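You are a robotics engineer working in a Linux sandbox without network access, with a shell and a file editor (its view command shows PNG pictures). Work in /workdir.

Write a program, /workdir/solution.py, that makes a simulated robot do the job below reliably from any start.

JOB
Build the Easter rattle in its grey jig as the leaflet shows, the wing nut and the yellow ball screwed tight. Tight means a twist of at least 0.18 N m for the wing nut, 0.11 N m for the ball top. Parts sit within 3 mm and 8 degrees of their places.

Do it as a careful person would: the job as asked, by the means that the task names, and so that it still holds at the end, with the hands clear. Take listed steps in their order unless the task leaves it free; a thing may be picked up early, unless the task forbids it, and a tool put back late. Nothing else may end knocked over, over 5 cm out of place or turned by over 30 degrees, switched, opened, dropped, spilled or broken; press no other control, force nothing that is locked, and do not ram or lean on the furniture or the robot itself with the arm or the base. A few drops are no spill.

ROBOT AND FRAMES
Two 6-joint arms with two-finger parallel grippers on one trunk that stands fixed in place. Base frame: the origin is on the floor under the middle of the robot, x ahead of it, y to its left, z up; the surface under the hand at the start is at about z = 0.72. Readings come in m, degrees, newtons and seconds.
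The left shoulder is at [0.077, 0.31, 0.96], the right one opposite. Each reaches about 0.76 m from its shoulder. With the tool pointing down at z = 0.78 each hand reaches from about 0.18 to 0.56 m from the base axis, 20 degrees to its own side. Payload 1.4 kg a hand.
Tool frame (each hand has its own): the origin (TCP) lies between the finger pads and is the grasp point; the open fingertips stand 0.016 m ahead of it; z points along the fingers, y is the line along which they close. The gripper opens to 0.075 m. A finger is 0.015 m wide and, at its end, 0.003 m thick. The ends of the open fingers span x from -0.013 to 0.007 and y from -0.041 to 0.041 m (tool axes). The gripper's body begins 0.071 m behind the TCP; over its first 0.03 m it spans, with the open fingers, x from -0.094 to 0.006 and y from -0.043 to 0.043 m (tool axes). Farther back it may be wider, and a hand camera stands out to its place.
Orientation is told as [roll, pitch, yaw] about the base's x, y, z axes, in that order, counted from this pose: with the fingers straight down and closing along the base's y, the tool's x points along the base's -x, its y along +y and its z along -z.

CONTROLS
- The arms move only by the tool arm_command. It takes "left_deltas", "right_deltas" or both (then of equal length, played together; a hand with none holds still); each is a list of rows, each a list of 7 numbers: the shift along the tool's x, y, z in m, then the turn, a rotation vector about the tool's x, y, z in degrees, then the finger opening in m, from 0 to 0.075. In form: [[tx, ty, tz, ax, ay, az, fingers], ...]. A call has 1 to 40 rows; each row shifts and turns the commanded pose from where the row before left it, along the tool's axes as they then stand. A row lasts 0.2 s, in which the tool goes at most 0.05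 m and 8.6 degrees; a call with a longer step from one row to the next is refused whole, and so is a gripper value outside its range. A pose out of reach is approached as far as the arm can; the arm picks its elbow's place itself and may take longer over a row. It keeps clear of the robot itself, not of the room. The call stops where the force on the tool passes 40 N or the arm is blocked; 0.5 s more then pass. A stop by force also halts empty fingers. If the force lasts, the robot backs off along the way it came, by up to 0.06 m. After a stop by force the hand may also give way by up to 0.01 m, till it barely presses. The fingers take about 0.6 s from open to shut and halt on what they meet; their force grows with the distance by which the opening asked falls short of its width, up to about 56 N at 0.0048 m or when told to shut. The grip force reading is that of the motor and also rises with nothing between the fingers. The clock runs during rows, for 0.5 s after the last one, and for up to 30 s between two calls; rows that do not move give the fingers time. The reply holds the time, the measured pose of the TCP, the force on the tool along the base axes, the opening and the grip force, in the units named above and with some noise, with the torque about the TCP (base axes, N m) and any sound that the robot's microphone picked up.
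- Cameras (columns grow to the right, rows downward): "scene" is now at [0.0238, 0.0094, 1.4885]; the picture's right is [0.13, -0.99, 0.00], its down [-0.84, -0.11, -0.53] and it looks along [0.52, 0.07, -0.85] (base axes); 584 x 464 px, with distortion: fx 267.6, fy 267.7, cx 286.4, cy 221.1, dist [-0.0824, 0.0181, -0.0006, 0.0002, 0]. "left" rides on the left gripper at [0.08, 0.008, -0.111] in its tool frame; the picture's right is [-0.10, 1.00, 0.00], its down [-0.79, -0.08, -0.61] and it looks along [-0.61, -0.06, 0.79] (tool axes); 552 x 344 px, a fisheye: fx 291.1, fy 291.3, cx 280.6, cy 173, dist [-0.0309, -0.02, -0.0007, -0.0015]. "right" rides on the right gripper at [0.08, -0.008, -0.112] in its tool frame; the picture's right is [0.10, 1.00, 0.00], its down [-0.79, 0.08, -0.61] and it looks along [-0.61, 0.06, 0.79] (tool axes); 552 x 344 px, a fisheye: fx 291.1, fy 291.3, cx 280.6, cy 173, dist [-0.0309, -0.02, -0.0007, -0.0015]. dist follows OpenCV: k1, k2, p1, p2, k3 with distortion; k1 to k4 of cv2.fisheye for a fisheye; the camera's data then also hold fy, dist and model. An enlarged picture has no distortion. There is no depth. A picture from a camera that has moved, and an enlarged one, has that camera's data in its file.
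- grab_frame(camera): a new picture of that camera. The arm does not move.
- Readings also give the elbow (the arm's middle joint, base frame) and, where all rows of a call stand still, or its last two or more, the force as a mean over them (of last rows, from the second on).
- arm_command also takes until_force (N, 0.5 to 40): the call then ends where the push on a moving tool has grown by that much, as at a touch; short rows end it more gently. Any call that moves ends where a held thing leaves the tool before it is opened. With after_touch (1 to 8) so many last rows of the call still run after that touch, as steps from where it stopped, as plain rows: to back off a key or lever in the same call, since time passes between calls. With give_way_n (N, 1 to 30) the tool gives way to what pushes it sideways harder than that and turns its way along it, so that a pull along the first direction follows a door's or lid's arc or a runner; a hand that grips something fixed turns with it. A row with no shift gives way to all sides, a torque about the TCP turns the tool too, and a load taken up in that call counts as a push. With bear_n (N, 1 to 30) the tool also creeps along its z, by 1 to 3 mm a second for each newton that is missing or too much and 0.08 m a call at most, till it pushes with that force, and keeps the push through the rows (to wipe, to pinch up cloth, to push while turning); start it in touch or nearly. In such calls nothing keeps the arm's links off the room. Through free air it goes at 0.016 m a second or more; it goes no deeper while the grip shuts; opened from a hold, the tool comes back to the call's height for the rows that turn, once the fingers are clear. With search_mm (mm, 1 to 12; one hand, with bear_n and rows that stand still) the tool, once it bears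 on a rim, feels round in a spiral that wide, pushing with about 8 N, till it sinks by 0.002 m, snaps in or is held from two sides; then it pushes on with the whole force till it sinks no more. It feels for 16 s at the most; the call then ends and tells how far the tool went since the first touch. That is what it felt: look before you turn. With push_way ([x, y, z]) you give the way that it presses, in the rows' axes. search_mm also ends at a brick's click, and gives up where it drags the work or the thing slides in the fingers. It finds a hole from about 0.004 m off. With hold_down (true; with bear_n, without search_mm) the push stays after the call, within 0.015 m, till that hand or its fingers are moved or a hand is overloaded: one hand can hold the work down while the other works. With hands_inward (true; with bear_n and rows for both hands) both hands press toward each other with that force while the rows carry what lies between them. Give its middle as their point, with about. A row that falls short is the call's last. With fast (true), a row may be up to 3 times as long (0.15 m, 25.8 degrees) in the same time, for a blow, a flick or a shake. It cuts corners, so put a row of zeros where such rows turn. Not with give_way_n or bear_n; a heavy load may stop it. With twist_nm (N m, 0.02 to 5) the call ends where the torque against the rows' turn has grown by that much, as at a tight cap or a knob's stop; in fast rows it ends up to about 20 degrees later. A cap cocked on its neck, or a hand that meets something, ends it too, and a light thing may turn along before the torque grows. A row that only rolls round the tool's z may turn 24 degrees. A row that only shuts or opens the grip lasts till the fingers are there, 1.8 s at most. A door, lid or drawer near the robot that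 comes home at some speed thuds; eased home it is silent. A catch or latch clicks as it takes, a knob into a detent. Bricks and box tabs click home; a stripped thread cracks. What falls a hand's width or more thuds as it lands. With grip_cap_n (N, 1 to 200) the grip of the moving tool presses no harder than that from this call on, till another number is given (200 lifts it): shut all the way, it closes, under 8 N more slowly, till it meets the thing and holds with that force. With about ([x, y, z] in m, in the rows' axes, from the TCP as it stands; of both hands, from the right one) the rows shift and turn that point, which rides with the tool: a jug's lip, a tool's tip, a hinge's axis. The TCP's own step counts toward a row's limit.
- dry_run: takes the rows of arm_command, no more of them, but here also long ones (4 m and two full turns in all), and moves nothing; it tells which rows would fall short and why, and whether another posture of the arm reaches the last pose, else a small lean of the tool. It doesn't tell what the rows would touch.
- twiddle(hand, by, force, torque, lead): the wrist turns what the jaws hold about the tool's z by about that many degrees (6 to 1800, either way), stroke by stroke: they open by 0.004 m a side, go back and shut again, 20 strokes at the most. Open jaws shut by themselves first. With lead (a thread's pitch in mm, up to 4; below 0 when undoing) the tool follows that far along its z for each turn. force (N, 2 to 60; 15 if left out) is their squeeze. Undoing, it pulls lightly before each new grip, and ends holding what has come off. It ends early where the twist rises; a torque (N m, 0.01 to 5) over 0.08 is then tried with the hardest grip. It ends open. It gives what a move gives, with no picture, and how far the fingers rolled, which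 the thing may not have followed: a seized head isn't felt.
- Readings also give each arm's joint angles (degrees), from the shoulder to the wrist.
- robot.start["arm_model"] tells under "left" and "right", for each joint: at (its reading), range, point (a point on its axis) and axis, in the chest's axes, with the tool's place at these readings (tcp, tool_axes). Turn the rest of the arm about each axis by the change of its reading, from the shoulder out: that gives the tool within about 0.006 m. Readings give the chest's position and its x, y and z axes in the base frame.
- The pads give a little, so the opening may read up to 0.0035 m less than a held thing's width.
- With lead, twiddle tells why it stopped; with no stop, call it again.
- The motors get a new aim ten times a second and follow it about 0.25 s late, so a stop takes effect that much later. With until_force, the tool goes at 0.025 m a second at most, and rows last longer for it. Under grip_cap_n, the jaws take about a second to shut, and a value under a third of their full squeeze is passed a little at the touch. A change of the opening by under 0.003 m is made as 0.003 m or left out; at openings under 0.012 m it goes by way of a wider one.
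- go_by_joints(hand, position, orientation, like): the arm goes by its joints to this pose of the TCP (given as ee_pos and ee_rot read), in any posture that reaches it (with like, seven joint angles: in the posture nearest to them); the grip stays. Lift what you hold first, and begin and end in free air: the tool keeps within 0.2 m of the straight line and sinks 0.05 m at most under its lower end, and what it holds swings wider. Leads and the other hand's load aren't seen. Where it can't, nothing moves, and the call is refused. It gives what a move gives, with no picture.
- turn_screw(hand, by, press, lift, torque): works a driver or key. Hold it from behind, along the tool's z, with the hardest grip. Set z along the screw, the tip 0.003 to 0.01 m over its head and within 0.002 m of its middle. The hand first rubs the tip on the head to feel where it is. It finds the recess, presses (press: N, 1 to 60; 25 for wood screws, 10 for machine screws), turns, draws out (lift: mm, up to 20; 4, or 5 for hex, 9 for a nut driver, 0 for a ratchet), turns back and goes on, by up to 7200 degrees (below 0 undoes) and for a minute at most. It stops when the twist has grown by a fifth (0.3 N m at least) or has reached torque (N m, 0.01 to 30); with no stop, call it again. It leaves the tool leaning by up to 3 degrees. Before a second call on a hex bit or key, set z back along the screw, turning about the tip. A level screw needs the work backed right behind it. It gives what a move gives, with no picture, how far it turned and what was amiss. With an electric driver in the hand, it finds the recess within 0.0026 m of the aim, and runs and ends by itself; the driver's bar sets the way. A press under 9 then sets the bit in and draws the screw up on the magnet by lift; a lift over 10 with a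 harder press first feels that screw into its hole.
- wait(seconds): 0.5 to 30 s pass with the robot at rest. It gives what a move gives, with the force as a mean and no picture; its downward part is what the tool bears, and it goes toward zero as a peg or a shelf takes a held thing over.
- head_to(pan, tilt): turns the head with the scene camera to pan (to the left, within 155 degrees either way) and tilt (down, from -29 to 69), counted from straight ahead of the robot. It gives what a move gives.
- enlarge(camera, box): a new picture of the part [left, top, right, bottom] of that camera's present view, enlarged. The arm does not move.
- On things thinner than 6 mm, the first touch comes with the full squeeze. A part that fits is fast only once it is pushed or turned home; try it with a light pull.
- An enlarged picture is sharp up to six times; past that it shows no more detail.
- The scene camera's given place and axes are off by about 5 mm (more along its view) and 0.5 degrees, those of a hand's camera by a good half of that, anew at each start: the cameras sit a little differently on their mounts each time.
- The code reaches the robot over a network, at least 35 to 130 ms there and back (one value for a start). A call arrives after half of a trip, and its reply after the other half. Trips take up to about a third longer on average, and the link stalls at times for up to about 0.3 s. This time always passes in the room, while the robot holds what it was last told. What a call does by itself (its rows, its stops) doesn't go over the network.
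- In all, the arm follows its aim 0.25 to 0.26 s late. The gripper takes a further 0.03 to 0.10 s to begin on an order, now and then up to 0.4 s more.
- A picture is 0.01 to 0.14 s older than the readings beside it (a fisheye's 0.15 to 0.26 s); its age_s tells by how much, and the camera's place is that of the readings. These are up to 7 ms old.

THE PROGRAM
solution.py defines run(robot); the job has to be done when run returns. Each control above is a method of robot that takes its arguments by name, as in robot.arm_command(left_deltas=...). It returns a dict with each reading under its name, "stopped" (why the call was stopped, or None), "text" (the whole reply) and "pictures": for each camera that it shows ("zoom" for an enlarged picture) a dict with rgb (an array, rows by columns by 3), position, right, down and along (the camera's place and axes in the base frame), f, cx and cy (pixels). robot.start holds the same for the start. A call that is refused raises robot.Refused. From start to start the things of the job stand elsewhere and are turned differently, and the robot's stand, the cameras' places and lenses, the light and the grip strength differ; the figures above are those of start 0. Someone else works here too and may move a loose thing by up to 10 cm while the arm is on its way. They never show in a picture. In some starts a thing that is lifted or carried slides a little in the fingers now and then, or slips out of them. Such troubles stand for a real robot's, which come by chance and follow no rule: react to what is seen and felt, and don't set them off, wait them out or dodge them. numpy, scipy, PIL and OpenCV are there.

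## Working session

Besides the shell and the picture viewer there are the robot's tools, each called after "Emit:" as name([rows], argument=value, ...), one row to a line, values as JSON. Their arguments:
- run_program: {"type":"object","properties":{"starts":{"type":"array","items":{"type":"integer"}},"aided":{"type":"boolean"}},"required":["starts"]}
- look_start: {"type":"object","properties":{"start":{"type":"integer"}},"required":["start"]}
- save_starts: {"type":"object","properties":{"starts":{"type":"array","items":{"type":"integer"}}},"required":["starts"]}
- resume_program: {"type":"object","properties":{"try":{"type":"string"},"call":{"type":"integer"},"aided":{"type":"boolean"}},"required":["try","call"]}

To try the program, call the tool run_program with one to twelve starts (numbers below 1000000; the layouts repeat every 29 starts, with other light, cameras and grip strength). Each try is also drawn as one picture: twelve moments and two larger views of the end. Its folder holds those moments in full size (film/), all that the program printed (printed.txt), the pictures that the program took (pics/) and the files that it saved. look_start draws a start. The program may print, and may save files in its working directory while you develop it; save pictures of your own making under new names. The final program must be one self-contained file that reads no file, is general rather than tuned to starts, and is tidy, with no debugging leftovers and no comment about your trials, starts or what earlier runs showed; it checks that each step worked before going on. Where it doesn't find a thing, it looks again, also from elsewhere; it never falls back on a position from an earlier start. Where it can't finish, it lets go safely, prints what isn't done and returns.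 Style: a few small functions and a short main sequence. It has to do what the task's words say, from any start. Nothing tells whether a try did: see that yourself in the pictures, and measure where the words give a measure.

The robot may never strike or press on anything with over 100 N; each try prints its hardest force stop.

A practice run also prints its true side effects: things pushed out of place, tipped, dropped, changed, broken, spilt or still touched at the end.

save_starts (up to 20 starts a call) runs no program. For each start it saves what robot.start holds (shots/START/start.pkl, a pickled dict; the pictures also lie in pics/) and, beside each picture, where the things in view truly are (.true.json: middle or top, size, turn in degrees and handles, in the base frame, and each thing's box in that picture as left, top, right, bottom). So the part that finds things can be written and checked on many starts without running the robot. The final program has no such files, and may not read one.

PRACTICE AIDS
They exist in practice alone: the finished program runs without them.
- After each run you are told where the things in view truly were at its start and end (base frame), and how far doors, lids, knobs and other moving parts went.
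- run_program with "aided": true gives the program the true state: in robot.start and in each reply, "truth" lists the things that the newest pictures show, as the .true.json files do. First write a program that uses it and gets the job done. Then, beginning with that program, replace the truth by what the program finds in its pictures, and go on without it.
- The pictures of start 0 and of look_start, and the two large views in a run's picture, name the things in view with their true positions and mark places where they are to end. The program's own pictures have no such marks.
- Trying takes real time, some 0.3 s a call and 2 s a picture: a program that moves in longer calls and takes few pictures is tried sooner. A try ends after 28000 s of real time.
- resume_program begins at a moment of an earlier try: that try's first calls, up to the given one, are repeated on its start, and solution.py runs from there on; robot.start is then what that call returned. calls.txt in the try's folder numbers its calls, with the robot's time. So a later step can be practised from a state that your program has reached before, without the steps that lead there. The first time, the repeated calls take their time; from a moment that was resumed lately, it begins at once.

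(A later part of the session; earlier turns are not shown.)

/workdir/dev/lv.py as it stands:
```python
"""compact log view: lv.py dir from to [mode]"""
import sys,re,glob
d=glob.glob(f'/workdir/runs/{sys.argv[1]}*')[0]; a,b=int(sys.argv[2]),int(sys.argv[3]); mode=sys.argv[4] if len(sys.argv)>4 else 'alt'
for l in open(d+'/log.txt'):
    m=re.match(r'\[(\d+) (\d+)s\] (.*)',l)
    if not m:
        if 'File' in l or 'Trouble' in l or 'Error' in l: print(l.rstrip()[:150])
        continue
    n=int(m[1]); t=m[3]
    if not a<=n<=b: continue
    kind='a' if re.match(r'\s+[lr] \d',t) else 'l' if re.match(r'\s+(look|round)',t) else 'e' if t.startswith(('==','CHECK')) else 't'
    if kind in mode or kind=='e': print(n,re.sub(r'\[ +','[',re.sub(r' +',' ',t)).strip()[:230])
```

```bash
cd /workdir/runs/016_start7; python ../../dev/lv.py 016 0 9999 t | cut -c1-130; tail -32 log.txt | cut -c1-200 | grep -v "^left_\|^chest\|^head"
```

```text
478 == screw nut 40
487 stroke nut [-1.6 -2.2 8.2 -1.8 -0.7 0.5] -44 true [0.514, -0.043, 0.856] 31.0 0
493 Traceback (most recent call last):
  File "solution.py", line 11, in run
  File "/workdir/dev/wrap.py", line 67, in g
  File "/workdir/dev/rattle.py", line 1219, in screw
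  File "/workdir/dev/rattle.py", line 1188, in inspect
    raise Trouble(f'the {name} does not show in its place')
rattle.Trouble: the nut does not show in its place
[478 484s]    l 2 at [499.3 -25.  894.9] lead [ 0.3 -0.1  3.5 -0.3 -0.2  0.1] F [ 3.3 -1.7 -3.1] M [-2. -8. -1.] w46.1 g0   
[478 484s] == screw nut 40
[479 487s]    l 4 at [498.9 -24.6 955.6] lead [ 0.4 -0.3  4.7 -0.1 -0.2 -0. ] F [-0.3 -0.4 -1. ] M [-5. -2.  2.] w46.1 g0   
[480 495s]    l 23 at [179.2 518.  967.1] lead [ 0.4  1.5  2.9  0.3 -0.2  0.2] F [-0.1 -0.3 -1.4] M [-1. -1.  0.] w46.1 g0   
[481 496s]    l 1 at [179.2 518.  967.1] lead [ 0.4  1.5  2.9  0.3 -0.2  0.2] F [ 0.2  0.2 -1.2] M [ 2. -1.  2.] w46.1 g0   
[482 497s]    r 1 at [ 225.1 -485.3  970. ] lead [ 0.5 -0.4 -0.1 -0.1  0.   0. ] F [ 0.3 -0.5  0.3] M [0. 0. 1.] w47.9 g0   
[483 505s]    r 19 at [505.6 -41.4 910. ] lead [-1.2  0.9 -2.7 -0.1  0.1  0.2] F [-2.7 -0.9 -1.7] M [-7.  0.  2.] w47.9 g0   
[484 506s]    r 1 at [505.6 -41.4 910. ] lead [-1.2  0.9 -2.7 -0.1  0.1  0.2] F [-2.4 -0.5 -0.7] M [-1.  1.  4.] w47.9 g0   
[485 506s]   round fingers 0.61 0.1/0.1; jig 0.54 7.1/2.2; nut 0.51 1.5/1.2
[486 507s]    r 1 at [504.1 -42.4 884.4] lead [ 0.6  0.9  5.4  0.3 -0.4  0. ] F [-5.7 -2.7 -2.3] M [ 1. -5. -2.] w47.9 g0   
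[487 507s]   look f963 block 0.88 2.7/0.6; painted 0.77 2.8/1.7; plain 0.78 0.5/1.3; nut 0.62 4.6/0.8
[487 507s] stroke nut [-1.6 -2.2  8.2 -1.8 -0.7  0.5] -44 true [0.514, -0.043, 0.856] 31.0 0
[488 510s]    r 1 at [503.9 -43.7 870.9] lead [ 0.1  1.3  2.5 -0.2 -0.4 -0.2] F [3.3 1.2 0.3] M [ 0.  0. -1.] w47.9 g0   
[489 511s]    r 1 at [503.9 -42.2 873.6] lead [ 0.2  0.7  1.8  0.2 -0.4  0.1] F [-1.6 -0.8 -0.1] M [ 2. -2.  4.] w47.9 g0   
[490 512s]    r 0 at [503.2 -42.1 878.1] lead [ 0.9  0.6 -2.7 -0.1 -0.5 -0. ] F [-0.3 -0.8  0.4] M [6. 3. 1.] w0.0 g41   
[491 515s]    r 12 at [503.8 -40.6 877.2] lead [-0.3  0.3 -2.2 -0.4  0.3 -0.3] F [-2.9 -2.2  0.3] M [ 2. -1.  2.] w0.0 g41  {'twist_nm': 0.2} 
[492 516s]    r 0 at [503.7 -44.  874.5] lead [-0.2  3.7  0.6  0.5 -0.   0.1] F [ 1.5 -0.2  0.6] M [-7.  2.  2.] w47.5 g0   
[493 516s]   look f885 block 0.82 1.4/0.8; painted 0.71 1.4/0.5; nut! 0.26 2.5/12.4
[493 516s] Traceback (most recent call last):
  File "solution.py", line 11, in run
    arm=w.screw('nut',40)
  File "/workdir/dev/wrap.py", line 67, in g
    log('==',nm,*[x if isinstance(x,(str,int,np.integer)) else getattr(x,'name','') for x in a]); return f(self,*a,**k)
                                                                                                         ~^^^^^^^^^^^^^
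  File "/workdir/dev/rattle.py", line 1219, in screw
    trace('  end', self.inspect(arm, name), twist(inv(tool(start - 90)) @ arm.tool))
                   ~~~~~~~~~~~~^^^^^^^^^^^
  File "/workdir/dev/rattle.py", line 1188, in inspect
    raise Trouble(f'the {name} does not show in its place')
rattle.Trouble: the nut does not show in its place
```

```bash
cd /workdir; wc -l src/*.py; cat src/a_geometry.py
```

```text
  277 src/a_geometry.py
  319 src/b_vision.py
  154 src/c_plan.py
  191 src/d_arm.py
  287 src/e_task.py
 1228 total
"""Build the Easter rattle in its jig with two arms.

Every part has an edge model. The head camera finds the parts, the hand cameras
measure them and the arms' own errors, and a planner picks a grasp that reaches
both the part and its place, by way of the table where one grasp cannot.
"""
import functools
import itertools

import cv2
import numpy as np
from scipy.linalg import block_diag
from scipy.spatial.transform import Rotation

TABLE = 0.72
inv, norm = np.linalg.inv, np.linalg.norm


class Trouble(Exception):
    """A step did not work."""


# ---------------------------------------------------------------- poses

def rot(v):
    return Rotation.from_rotvec(np.array(v, float)).as_matrix()


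def rotvec(R):
    return Rotation.from_matrix(np.array(R)).as_rotvec()


def rx(degrees):
    return rot(np.multiply.outer(np.radians(degrees), [1, 0, 0]))


def ry(degrees):
    return rot(np.multiply.outer(np.radians(degrees), [0, 1, 0]))


def rz(degrees):
    return rot(np.multiply.outer(np.radians(degrees), [0, 0, 1]))


def pose(p=(0, 0, 0), R=np.eye(3)):
    T = np.zeros(np.broadcast_shapes(np.shape(p)[:-1], R.shape[:-2]) + (4, 4))
    T[..., :3, :3], T[..., :3, 3], T[..., 3, 3] = R, p, 1
    return T


def up(height):
    return pose([0, 0, height])


def apply(T, points):
    return np.asarray(points) @ T[:3, :3].T + T[:3, 3]


def yaw(T):
    return np.degrees(np.arctan2(T[1, 0], T[0, 0]))


def unit(v):
    return v / np.maximum(norm(v, axis=-1, keepdims=True), 1e-12)


def twist(T):
    return np.r_[T[:3, 3], rotvec(T[:3, :3])]


def untwist(d):
    return pose(d[:3], rot(d[3:]))


def adjoint(T):
    """Carries a small shift and turn from the frame T into the frame that T is given in."""
    R = T[:3, :3]
    return np.block([[R, np.cross(T[:3, 3], R.T).T], [np.zeros((3, 3)), R]])


def doubt(mm, degrees):
    """The covariance of a pose with these standard errors."""
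    return np.diag(np.r_[np.broadcast_to(mm, 3) / 1000, np.radians(np.broadcast_to(degrees, 3))] ** 2)


# ---------------------------------------------------------------- shapes (drawn in mm)

SIDEWAYS = np.array([[0, 0, 1], [1, 0, 0], [0, 1, 0]], float)
FACING = rx(90)


def circle(r, x=0, y=0, n=24):
    a = np.arange(n) * 2 * np.pi / n
    return np.c_[x + r * np.cos(a), y + r * np.sin(a)]


def oblong(x0, x1, y0, y1, r=0):
    if not r:
        return np.array([[x1, y1], [x0, y1], [x0, y0], [x1, y0]], float)
    arcs = circle(r, n=16)[np.add.outer(4 * np.arange(4), np.arange(5)) % 16]
    return (oblong(x0 + r, x1 - r, y0 + r, y1 - r)[:, None] + arcs).reshape(-1, 2)


def square(width, r=0):
    return oblong(-width / 2, width / 2, -width / 2, width / 2, r)


def loft(levels, hole=False, R=np.eye(3)):
    """Edges, triangles and triangle signs of a body through (outline, height) levels."""
    a = np.array([np.c_[xy, np.full(len(xy), z)] for xy, z in levels]) @ R.T / 1000
    b = np.roll(a, -1, 1)
    sign = -1 if hole else 1
    side = sign * unit(np.cross(b[1:] - a[:-1], a[1:] - b[:-1]))
    cap = np.tile(R[:, 2], (1, a.shape[1], 1))
    faces = np.concatenate([-cap, side, cap])
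    edges = np.concatenate([np.stack([a, b, faces[:-1], faces[1:]], 2),
                            np.stack([a[:-1], a[1:], np.roll(side, 1, 1), side], 2)])
    tris = [np.stack([a[:-1], b[:-1], b[1:], side], 2), np.stack([a[:-1], b[1:], a[1:], side], 2)]
    signs = [np.ones(2 * side[..., 0].size)]
    for k, normal in ((0, -cap[0]), (-1, cap[0])):
        mid = np.tile(a[k].mean(0), (a.shape[1], 1))
        tris.append(np.stack([mid, a[k], b[k], normal], 1))
        signs.append(sign * np.sign(np.cross(a[k] - mid, b[k] - mid) @ R[:, 2]))
    return edges.reshape(-1, 4, 3), np.concatenate([t.reshape(-1, 4, 3) for t in tris]), np.concatenate(signs)


def prism(xy, z0, z1, **more):
    return loft([(xy, z0), (xy, z1)], **more)


def turned(profile, x=0, y=0, n=24):
    return loft([(circle(r, x, y, n), z) for r, z in profile])


def bore(r, x, y, depth):
    return prism(circle(r, x, y), 0, depth, hole=True)


def decal(xy, z):
    """A painted outline on an upward face."""
    edges = prism(xy, z - 1, z)[0][len(xy):2 * len(xy)]
    edges[:, 2] = 0
    return edges, np.zeros((0, 4, 3)), np.zeros(0)


class Shape:
    """Edges are (start, end, normal, normal); triangles are (corner, corner, corner, normal)."""

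    def __init__(self, *lofts, creases=True):
        self.edges, self.tris, self.signs = (np.concatenate(x) for x in zip(*lofts))
        self.sharp = creases & ((self.edges[:, 2] * self.edges[:, 3]).sum(1) < 0.8)
        self.corners = self.edges[:, 0]
        self.middle = (self.corners.min(0) + self.corners.max(0)) / 2
        self.size = norm(np.ptp(self.corners, axis=0))

    def placed(self, T):
        """Edges, triangles and signs in another frame."""
        edges, tris = self.edges @ T[:3, :3].T, self.tris @ T[:3, :3].T
        edges[:, :2] += T[:3, 3]
        tris[:, :3] += T[:3, 3]
        return edges, tris, self.signs

    @functools.lru_cache(None)
    def cloud(self, gap):
        """Points all over the surface, about a gap apart."""
        points = []
        for tri in self.tris[self.signs > 0, :3]:
            n = int(norm(tri - np.roll(tri, 1, 0), axis=1).max() / gap * 1.5) + 1
            i, j = np.triu_indices(n + 1)
            points.append(np.c_[i, j - i, n - j] @ tri / n)
        return thin(np.concatenate(points), gap)


def thin(points, gap):
    """One point of each cell of a grid; the outermost is kept."""
    points = points[np.argsort(-norm(points - points.mean(0), axis=1))]
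    return points[np.unique(np.floor(points / gap) @ [1, 1e4, 1e8], return_index=True)[1]]


def part_shapes():
    pillar = [[28.9, 7.5], [28.9, 85.9], [21, 85.9], [21, 79.9], [-21, 79.9], [-21, 85.9], [-28.9, 85.9], [-28.9, 7.5]]
    rails = [[65, 0], [65, 14], [53.5, 14], [53.5, 5], [-53.5, 5], [-53.5, 14], [-65, 14], [-65, 0]]
    wing = [[6.6, 2.3], [15, 7], [15.8, 14.2], [15.2, 16.3], [13.1, 17.5], [9, 17.2], [5.4, 8.8]]
    tooth = np.array([[12.76, -2.5], [21.9, -1.92], [21.9, 1.92], [12.76, 2.5]])
    rim = oblong(120, 180, -20, 20, 3.25)
    slotted = np.vstack([rim[:10], [[120, 2.05], [148.3, 2.05], [148.3, -2.05], [120, -2.05]], rim[10:]])
    cheek = prism(oblong(-20, 180, -20, 20, 6.2), 0, 8)
    return dict(
        jig=Shape(prism(oblong(-54.9, 205.3, -40, 40), 0, 7.5), prism(square(55.5), 7.5, 45.5),
                  prism(square(23), 7.5, 45.5, hole=True), prism(pillar, 135.2, 165, R=SIDEWAYS)),
        rack=Shape(prism(oblong(-110, 110, -45, 45), 0, 30)),
        rest=Shape(prism(rails, -75, 75, R=FACING)),
        handle=Shape(loft([(square(19.6, 2.1), 0), (square(22, 3.2), 1.2), (square(22, 3.2), 70.8), (square(19.6, 2.1), 72)]),
                     prism(circle(7.45), 72, 80.8), loft([(square(10), 80.8), (square(10), 104), (square(8), 105.2)]),
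                     turned([(4.5, 105.2), (4.5, 113.2), (3.5, 114.2)]), turned([(2.85, 114.2), (2.85, 124.4), (1.85, 125.4)])),
        plain=Shape(cheek, bore(8, 0, 0, 8), turned([(2.95, 8), (2.95, 53.2), (1.95, 54.2)], 166, 0, 16),
                    *[turned([(3, 8), (3, 21), (2, 22)], 134, y, 16) for y in (-11.5, 11.5)]),
        cog=Shape(prism(np.vstack([tooth @ R[:2, :2].T for R in rz(np.arange(22.5, 360, 45))]), 0, 24),
                  prism(square(10.5), 0, 24, hole=True)),
        block=Shape(prism(slotted, 0, 25), bore(3.6, 134, 11.5, 25), bore(3.6, 134, -11.5, 25), bore(3.6, 166, 0, 25)),
        reed=Shape(prism(oblong(-65, 65, -1.5, 1.5), 0, 24)),
        painted=Shape(cheek, bore(5, 0, 0, 8), bore(3.6, 166, 0, 8), *[decal(circle(4.6, x), 8) for x in (43.6, 87.7, 131.9)],
                      *[decal(oblong(e - 20, 180 - e, e - 20, 20 - e, 7.1 - e), 8) for e in (2.9, 4.3)]),
        nut=Shape(turned([(7, 0), (5.8, 8.9)]), bore(3.2, 0, 0, 8.9),
                  *[prism(wing, -1.55, 1.55, R=rz(a) @ FACING) for a in (0, 180)]),
        ball=Shape(turned([(11, 0), (15, 7.1), (15, 19.5), (8.1, 27.6)], n=32)))


SHAPES = part_shapes()


@functools.lru_cache(None)
def fingers(width_mm):
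    """Both fingers in the tool's frame: (z, far edge, thickness) from the palm to the tips."""
    levels = [(-61, -95.4, 25.5), (-54.7, -95.4, 24.5), (-49, -74, 23.5), (-38, -53.4, 19),
              (-20, -36.9, 11.4), (-10.1, -28.5, 7.5), (14.5, -6.2, 3.2), (16, -4.2, 2.9)]
    return Shape(*[loft([(oblong(far, 6.8 + (16 - z) / 250,
                                 *sorted(side * (width_mm / 2 + np.array([(10 - z) / 21.4, thick])))), z)
                         for z, far, thick in levels]) for side in (-1, 1)], creases=False)


PALM = Shape(prism(oblong(-90, 7, -45, 45), -88, -61), turned([(30, -205), (30, -88)], -44, n=12),
             prism(oblong(-20, 80, -12, 12), -122, -110), prism(oblong(-17, 8, -20, 20), -161, -136, R=ry(-37.7)))


@functools.lru_cache(None)
def hand_points(width_mm):
    """Points on the hand, and for each the class of clearance it needs: least at the fingertips."""
    jaws = fingers(width_mm).cloud(0.003)
    groups = [jaws[jaws[:, 2] > -0.005], thin(jaws[(jaws[:, 2] <= -0.005) & (jaws[:, 2] > -0.04)], 0.006),
              thin(np.r_[jaws[jaws[:, 2] <= -0.04], PALM.cloud(0.006)], 0.012)]
    return np.concatenate(groups), np.repeat([0, 1, 2], [len(g) for g in groups])


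# ---------------------------------------------------------------- kinematics (radians)

SIDES = dict(left=1, right=-1)
DOWN = np.diag([-1., 1., -1.])
LIMITS = np.radians([[-140, -80, 27, -82, 8, -112], [165, 110, 165, 82, 172, 112]])
UPPER_ARM, FOREARM, ELBOW_BEND = 0.264, np.hypot(0.245, 0.06), np.arctan2(0.06, 0.245)


def joints(side, T):
    """Joint angles for tool poses; out of reach, the elbow comes out straight."""
    x, z = T[..., :3, 0], T[..., :3, 2]
    dot = lambda a, b: (a * b).sum(-1)
    wrist = T[..., :3, 3] - 0.044 * x - 0.1663 * z - [0.06, 0.3 * side, 0.96]
    out = unit(wrist * [1, 1, 0])
    across = np.cross([0, 0, 1], out)
    fifth = unit(np.cross(z, across))
    link = np.cross(across, fifth)
    r, h = dot(wrist - 0.074 * link, out) - 0.02, (wrist - 0.074 * link)[..., 2]
    elbow = np.arccos(((r * r + h * h - UPPER_ARM ** 2 - FOREARM ** 2) / (2 * UPPER_ARM * FOREARM)).clip(-1, 1))
    q2 = np.arctan2(r, h) - np.arctan2(FOREARM * np.sin(elbow), UPPER_ARM + FOREARM * np.cos(elbow))
    q3 = elbow + ELBOW_BEND
    return np.stack([-side * np.arctan2(out[..., 1], out[..., 0]), q2, q3,
                     np.arctan2(-fifth[..., 2], dot(fifth, out)) - q2 - q3 + np.pi,
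                     np.pi / 2 + side * np.arctan2(dot(z, across), dot(z, link)),
                     side * np.arctan2(dot(x, np.cross(z, fifth)), -dot(x, fifth))], -1)


def chain(side, q):
    """The tool's pose, and a point and the axis of each joint."""
    points = np.array([[.06, 0, -.04], [.08, 0, 0], [.08, 0, .264], [.325, 0, .324], [.325, 0, .25], [.325, 0, .25]])
    points = points + [0, 0.3 * side, 0.96]
    axes = np.array([[0, 0, -side], [0, 1, 0], [0, 1, 0], [0, 1, 0], [side, 0, 0], [0, 0, side]], float)
    T = np.eye(4)
    for k, R in enumerate(rot(axes * (q - np.radians([0, 0, 90, 90, 90, 0]))[:, None])):
        step = pose(points[k] - R @ points[k], R)
        points[k], axes[k], T = apply(T, points[k]), T[:3, :3] @ axes[k], T @ step
    return T @ pose([0.281, 0.3 * side, 1.0437], DOWN), points, axes


def slack(side, T):
    """How many degrees tool poses keep from the nearest joint limit; below zero they are out of reach."""
    q = joints(side, T)
    return np.degrees(np.minimum(q - LIMITS[0], LIMITS[1] - q).min(-1))
```

```bash
cd /workdir; cat src/b_vision.py
```

```text
# ---------------------------------------------------------------- measuring in pictures

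RANDOM = np.random.default_rng(0)


class Body:
    """A rigid thing or a camera with its believed pose: in the room, or riding on an arm's tool."""

    def __init__(self, shape, local, arm=None, name=''):
        self.shape, self.local, self.arm, self.name = shape, local, arm, name
        self.middle = pose(shape.middle) if shape else np.eye(4)

    @property
    def T(self):
        return self.arm.tool @ self.local if self.arm else self.local

    @property
    def centre(self):
        return self.T @ self.middle

    def correct(self, d):
        self.local = self.local @ self.middle @ untwist(d) @ inv(self.middle)

    def moved(self, d):
        twin = Body(self.shape, self.T, name=self.name)
        twin.middle = self.middle
        twin.correct(d)
        return twin

    def motion(self):
        return adjoint(self.centre)


class Belief:
    """A Kalman filter over the errors of all poses and of the arms' readings."""

    def __init__(self):
        self.P, self.rows = np.zeros((0, 0)), {}

    def enrol(self, member, cov):
        self.rows[member] = slice(len(self.P), len(self.P) + len(cov))
        self.P = block_diag(self.P, cov)

    def loosen(self, member, cov):
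        self.P[self.rows[member], self.rows[member]] += cov

    def motion(self, body):
        """How the errors move a body in the room."""
        A = np.zeros((6, len(self.P)))
        for member in (body, getattr(body, 'arm', None)):
            if member in self.rows:
                A[:, self.rows[member]] = member.motion()
        return A

    def place(self, body, T, cov, arm, like):
        """Put a body at T, in the room or on an arm. It shares the error of the body `like`, plus cov."""
        if body not in self.rows:
            self.enrol(body, cov)
        A, k = self.motion(like) - self.motion(arm), self.rows[body]
        body.arm, body.local = arm, inv(arm.tool) @ T if arm else T
        A = adjoint(inv(body.centre)) @ A
        shared = A @ self.P
        self.P[k], self.P[:, k] = shared, shared.T
        self.P[k, k] = shared @ A.T + cov

    def measure(self, view, body, others, drift=0, fixed=()):
        """Learn from a body's edges in a picture. Tells whether the body was seen.

        The body may have moved by the covariance drift. The edges of bodies fixed to it help to find it.
        """
        A = adjoint(inv(body.centre)) @ (self.motion(body) - self.motion(view.camera))
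        S = A @ self.P @ A.T + drift + (doubt(0.8, 0.5) if fixed else doubt(0.12, 0.12))
        whole = body.moved(np.zeros(6))
        if fixed:
            whole.shape = Shape(*[b.shape.placed(inv(body.T) @ b.T) for b in (body, *fixed)])
        score, d, information = locate(view, whole, S, [b for b in others if b not in (body, *fixed)])
        if score < 0.3:
            return False
        if body in self.rows:
            self.loosen(body, drift)
        W = inv(S)
        gain = self.P @ A.T
        step = gain @ W @ d
        self.P = self.P - gain @ (W - W @ inv(W + information) @ W) @ gain.T
        self.P = (self.P + self.P.T) / 2
        for member, k in self.rows.items():
            member.correct(step[k])
        return True


def gradients(rgb, blur):
    image = rgb.astype(np.float32)
    grey = image.mean(2, keepdims=True)
    gain = np.float32(140 / np.percentile(grey[::4, ::4], 75).clip(70, 200))
    image = cv2.GaussianBlur(2 * image - grey, (0, 0), blur) * gain
    return [cv2.Sobel(image, cv2.CV_32F, *order, ksize=3, scale=1 / 8) for order in ((1, 0), (0, 1))]


def shrunk(image, k):
    return cv2.resize(image, None, fx=1 / k, fy=1 / k, interpolation=cv2.INTER_AREA)


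class View:
    """Enlarged pictures of one camera, stitched into one."""

    def __init__(self, pictures, camera):
        self.camera, self.f, self.maps = camera, np.mean([p['f'] for p in pictures]), {}
        corners = np.array([(np.array([(0, 0), p['rgb'].shape[1::-1]]) - (p['cx'], p['cy'])) * self.f / p['f']
                            for p in pictures])
        self.c = -corners.min((0, 1))
        self.size = np.round(corners.max((0, 1)) + self.c).astype(int)
        self.rgb = np.zeros((*self.size[::-1], 3), np.uint8)
        for p, (corner, _) in zip(pictures, corners):
            cv2.warpAffine(p['rgb'], np.c_[np.eye(2) * self.f / p['f'], corner + self.c], tuple(self.size), self.rgb,
                           cv2.INTER_CUBIC, cv2.BORDER_TRANSPARENT)
        self.grad = gradients(self.rgb, 1.0)

    def pixels(self, X):
        P = apply(inv(self.camera.T), X)
        return self.f * P[..., :2] / np.maximum(P[..., 2:], 1e-3) + self.c

    def on_level(self, pixel, z):
        T = self.camera.T
        ray = T[:3, :3] @ np.r_[(pixel - self.c) / self.f, 1]
        return T[:3, 3] + ray * (z - T[2, 3]) / ray[2]

    def edge_maps(self, k):
        """How clearly an edge of each of eight directions shows in the picture shrunk k times."""
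        if k not in self.maps:
            gx, gy = gradients(shrunk(self.rgb, k), 0.6)
            s = np.array([norm(gx * np.cos(a) + gy * np.sin(a), axis=2) for a in np.arange(8) * np.pi / 8])
            s = np.maximum(s - 1.5 * np.roll(s, 4, 0), 0)
            self.maps[k] = np.float32(s / (s + 8))
        return self.maps[k]


def hidden(eye, X, bodies):
    """Which of the points X the bodies hide from the eye."""
    out = np.zeros(len(X), bool)
    for body in bodies:
        shape, back = body.shape, inv(body.T)
        origin = apply(back, eye)
        rays = apply(back, X) - origin
        far = norm(rays, axis=1)
        near = np.flatnonzero(~out & (norm(np.cross(rays, shape.middle - origin), axis=1) < far * shape.size / 2))
        if len(near):
            tris = shape.tris[:, :3] - origin
            depth = (tris[:, 0] * shape.tris[:, 3]).sum(1)
            front = depth < 0
            tris, rays = tris[front], np.float32(rays[near] * (1 - 0.0006 / far[near, None]))
            walls = unit(np.sign(np.linalg.det(tris))[:, None, None] * np.cross(tris, np.roll(tris, -1, 1)))
            hit = rays @ np.float32(shape.tris[front, 3].T) < np.float32(depth[front])
            for k in range(3):
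                hit &= rays @ np.float32(walls[:, k].T) > 0
            out[near] = hit @ np.float32(shape.signs[front]) > 0.5
    return out


def outline(view, body, others, gap=5.0):
    """Points on a body's visible edges: their places, and their pixels and normals in the picture."""
    eye, edges = view.camera.T[:3, 3], body.shape.edges
    sight = apply(inv(body.T), eye) - edges[:, 0]
    one, two = (sight * edges[:, 2]).sum(1) > 0, (sight * edges[:, 3]).sum(1) > 0
    ends = apply(body.T, edges[(one != two) | body.shape.sharp & one, :2])
    depth = apply(inv(view.camera.T), ends)[..., 2].clip(0.03)
    length = norm(np.cross(ends[:, 1] - ends[:, 0], unit(ends.mean(1) - eye)), axis=1) * view.f / depth.mean(1)
    total = np.r_[0, np.cumsum(length)]
    at = np.arange(gap / 2, total[-1], gap)
    k = np.searchsorted(total, at) - 1
    along = ends[k, 1] - ends[k, 0]
    X = ends[k, 0] + along * ((at - total[k]) / length[k])[:, None]
    uv = view.pixels(X)
    keep = np.flatnonzero(((uv > 5) & (uv < view.size - 6)).all(1))
    keep = keep[~hidden(eye, X[keep], [body, *others])]
    return X[keep], uv[keep], unit(view.pixels(X[keep] + along[keep] / 100) - uv[keep]) @ [[0, 1], [-1, 0]]


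def edge_offsets(view, uv, normal, reach):
    """Offsets along the normals at which the picture shows edges, and how clear these are."""
    steps = np.arange(-reach, reach + 1, dtype=np.float32)
    gx = gy = 0
    for aside in (-1.5, 0, 1.5):
        at = np.float32((uv + aside * normal[:, ::-1] * [1, -1])[:, None] + steps[:, None] * normal[:, None])
        gx, gy = (s + cv2.remap(g, at, None, cv2.INTER_LINEAR) / 3 for s, g in zip((gx, gy), view.grad))
    nx, ny = normal[:, 0, None, None], normal[:, 1, None, None]
    across, along = norm(gx * nx + gy * ny, axis=2), norm(gx * ny - gy * nx, axis=2)
    a, b, c = across[:, :-2], across[:, 1:-1], across[:, 2:]
    clear = np.maximum(b - 2 * along[:, 1:-1] - 1, 0) * ((b > a) & (b >= c))
    return steps[1:-1] + (0.5 * (a - c) / np.minimum(a - 2 * b + c, -1e-6)).clip(-0.5, 0.5), clear / (clear + 5)


def leverage(view, body, X, normal):
    """Pixels that each edge point goes along its normal for a shift and turn of the body."""
    P = apply(inv(view.camera.T), X)
    g = np.c_[normal, -(normal * P[:, :2]).sum(1) / P[:, 2]] * view.f / P[:, 2:]
    g = g @ view.camera.T[:3, :3].T @ body.T[:3, :3]
    return np.c_[g, np.cross(apply(inv(body.centre), X), g)]


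def slide(view, body, others, reach, k):
    """Slide a body's outline over the picture shrunk k times: the best score and its shift in pixels."""
    X, uv, normal = outline(view, body, others, 3.0 * k)
    r = int(reach / k) + 1
    score = np.zeros((2 * r + 1, 2 * r + 1), np.float32)
    directions = np.round(np.arctan2(normal[:, 1], normal[:, 0]) * 8 / np.pi).astype(int) % 8
    for b, (u, v) in zip(directions, np.round((uv + 0.5) / k - 0.5).astype(int)):
        patch = view.edge_maps(k)[b, max(v - r, 0):v + r + 1, max(u - r, 0):u + r + 1]
        top, left = max(r - v, 0), max(r - u, 0)
        score[top:top + patch.shape[0], left:left + patch.shape[1]] += patch
    v, u = np.unravel_index(score.argmax(), score.shape)
    return score.max() / (len(X) + 5), k * np.array([u - r, v - r])


def align(view, body, S, others, d, blurs):
    """Refine the body's displacement d: the share of its edges that match, d, and the information gained."""
    W = inv(S)
    for blur in blurs:
        moved = body.moved(d)
        X, uv, normal = outline(view, moved, others)
        if len(X) < 12:
            return 0.0, d, 0 * W
        J, step = leverage(view, moved, X, normal), np.zeros(6)
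        at, clear = edge_offsets(view, uv, normal, int(2.5 * blur) + 2)
        for _ in range(5):
            near = np.exp(-0.5 * ((at - (J @ step)[:, None]) / blur) ** 2)
            p = clear * near / ((clear * near).sum(1, keepdims=True) + 0.15) / (2 * blur ** 2)
            information = J.T @ (J * p.sum(1)[:, None])
            step = np.linalg.solve(information + W, J.T @ (p * at).sum(1) - W @ d)
        d = d + step
    return (np.minimum(2 * clear, 1) * near).max(1).mean() - 0.003 * d @ W @ d, d, information


def locate(view, body, S, others):
    """Find a body that is off its believed pose by the covariance S, from several first guesses."""
    X, uv, normal = outline(view, body, others)
    if len(X) < 12:
        return 0.0, np.zeros(6), np.zeros((6, 6))
    J = leverage(view, body, X, normal)
    spread = np.sqrt(np.percentile((J @ S * J).sum(1), 90))
    guesses = [(np.zeros(6), (3, 2, 1.5, 1.2))]
    if spread > 2:
        k, slid = int(np.clip(np.sqrt(spread), 2, 6)), []
        pull = np.linalg.solve(J.T @ J + inv(S), J.T @ normal)
        for d in [np.zeros(6), *RANDOM.multivariate_normal(np.zeros(6), S, int(min(2 * spread, 30)))]:
            score, shift = slide(view, body.moved(d), others, 3.5 * spread, k)
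            slid.append((score, d + pull @ shift))
        guesses += [(d, (1.5 * k, k, 2, 1.5, 1.2, 1.2)) for _, d in sorted(slid, key=lambda s: -s[0])[:3]]
    return max((align(view, body, S, others, *guess) for guess in guesses), key=lambda fit: fit[0])


# ---------------------------------------------------------------- finding things on the table

COLOURS = dict(  # hue, saturation and value, the table being white
    jig=((170, .05, .2), (270, .45, .95)), rack=((14, .3, .12), (30, .8, .65)), rest=((14, .35, .08), (30, 1, .5)),
    handle=((25, .42, .25), (37, .8, 1)), plain=((28, .33, .55), (42, .68, 1.3)), cog=((12, .5, .08), (32, 1, .95)),
    block=((95, .3, .08), (155, 1, .8)), reed=((29, .3, .35), (46, .8, 1.2)), painted=((-15, .6, .4), (12, 1, 1.4)),
    nut=((32, .45, .2), (50, 1, 1.1)), ball=((36, .65, .55), (54, 1, 1.4)))


def resting(shape, R, xy, z=TABLE):
    """The pose of a thing turned by R that rests at height z with its middle over xy."""
    return pose(np.r_[xy[:2] - R[:2] @ shape.middle, z - (shape.corners @ R[2]).min()], R)


def level_doubt(T, mm, degrees):
    """The covariance, in the frame T, of errors given along the room's axes."""
    turn = block_diag(T[:3, :3], T[:3, :3])
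    return turn.T @ doubt(mm, degrees) @ turn


def silhouette(view, body, k):
    """A body's silhouette in the picture shrunk k times, and where its corner lies."""
    tris = (view.pixels(apply(body.T, body.shape.tris[body.shape.signs > 0, :3])) + 0.5) / k - 0.5
    corner = np.floor(tris.min((0, 1))).astype(int) - 4
    tris = np.int32(np.round((tris - corner) * 16))
    mask = np.zeros(tris.max((0, 1))[::-1] // 16 + 6, np.uint8)
    for tri in tris:
        cv2.fillConvexPoly(mask, tri, 1, cv2.LINE_8, 4)
    return mask, corner


def coloured(view, name, area, known):
    """The pixels over an area of the table that have a thing's colour and show no known thing."""
    free = cv2.fillConvexPoly(np.zeros(view.size[::-1], np.uint8), np.int32(view.pixels(area)), 1)
    white = np.median(view.rgb[::4, ::4][free[::4, ::4] > 0], axis=0)
    hsv = cv2.cvtColor(cv2.GaussianBlur(view.rgb, (0, 0), 0.8) / np.float32(white), cv2.COLOR_RGB2HSV)
    hsv[..., 0] = (hsv[..., 0] + 60) % 360 - 60
    for body in known:
        mask, corner = silhouette(view, body, 1)
        free &= 1 - cv2.warpAffine(cv2.dilate(mask, np.ones((3, 3))), np.c_[np.eye(2), corner], tuple(view.size))
    return np.float32(free & cv2.inRange(hsv, *np.array(COLOURS[name], float)))


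def candidates(view, name, turns, z, mask):
    """Poses at which a thing's silhouette covers the mask, the best first, with their scores."""
    shape = SHAPES[name]
    k = 2 if shape.size < 0.1 else 4
    mask, size = shrunk(mask, k), int(shape.size * view.f / 0.9 / k)
    dense, padded, r = cv2.GaussianBlur(mask, (0, 0), size / 6), np.pad(mask, 2 * size), size // 3
    found, peak = [], dense.max()
    for _ in range(4):
        v, u = np.unravel_index(dense.argmax(), dense.shape)
        if dense[v, u] <= 0.15 * peak:
            break
        cv2.circle(dense, (int(u), int(v)), int(0.6 * size), 0, -1)
        for R in turns:
            body = Body(shape, resting(shape, R, view.on_level(k * np.array([u, v]), z + shape.middle[2]), z), name=name)
            inside, corner = silhouette(view, body, k)
            around = cv2.dilate(inside, np.ones((7, 7))) - inside
            (left, top), (rows, columns) = (corner + 2 * size - r).clip(0), np.add(inside.shape, 2 * r)
            score = cv2.matchTemplate(padded[top:top + rows, left:left + columns],
                                      np.float32(inside / inside.sum() - 0.7 * around / around.sum()), cv2.TM_CCORR)
            shift = k * (np.array(np.unravel_index(score.argmax(), score.shape)[::-1]) - r)
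            middle = body.centre[:3, 3]
            body.local[:3, 3] += view.on_level(view.pixels(middle) + shift, middle[2]) - middle
            found.append((score.max(), body))
    return sorted(found, key=lambda f: -f[0])
```

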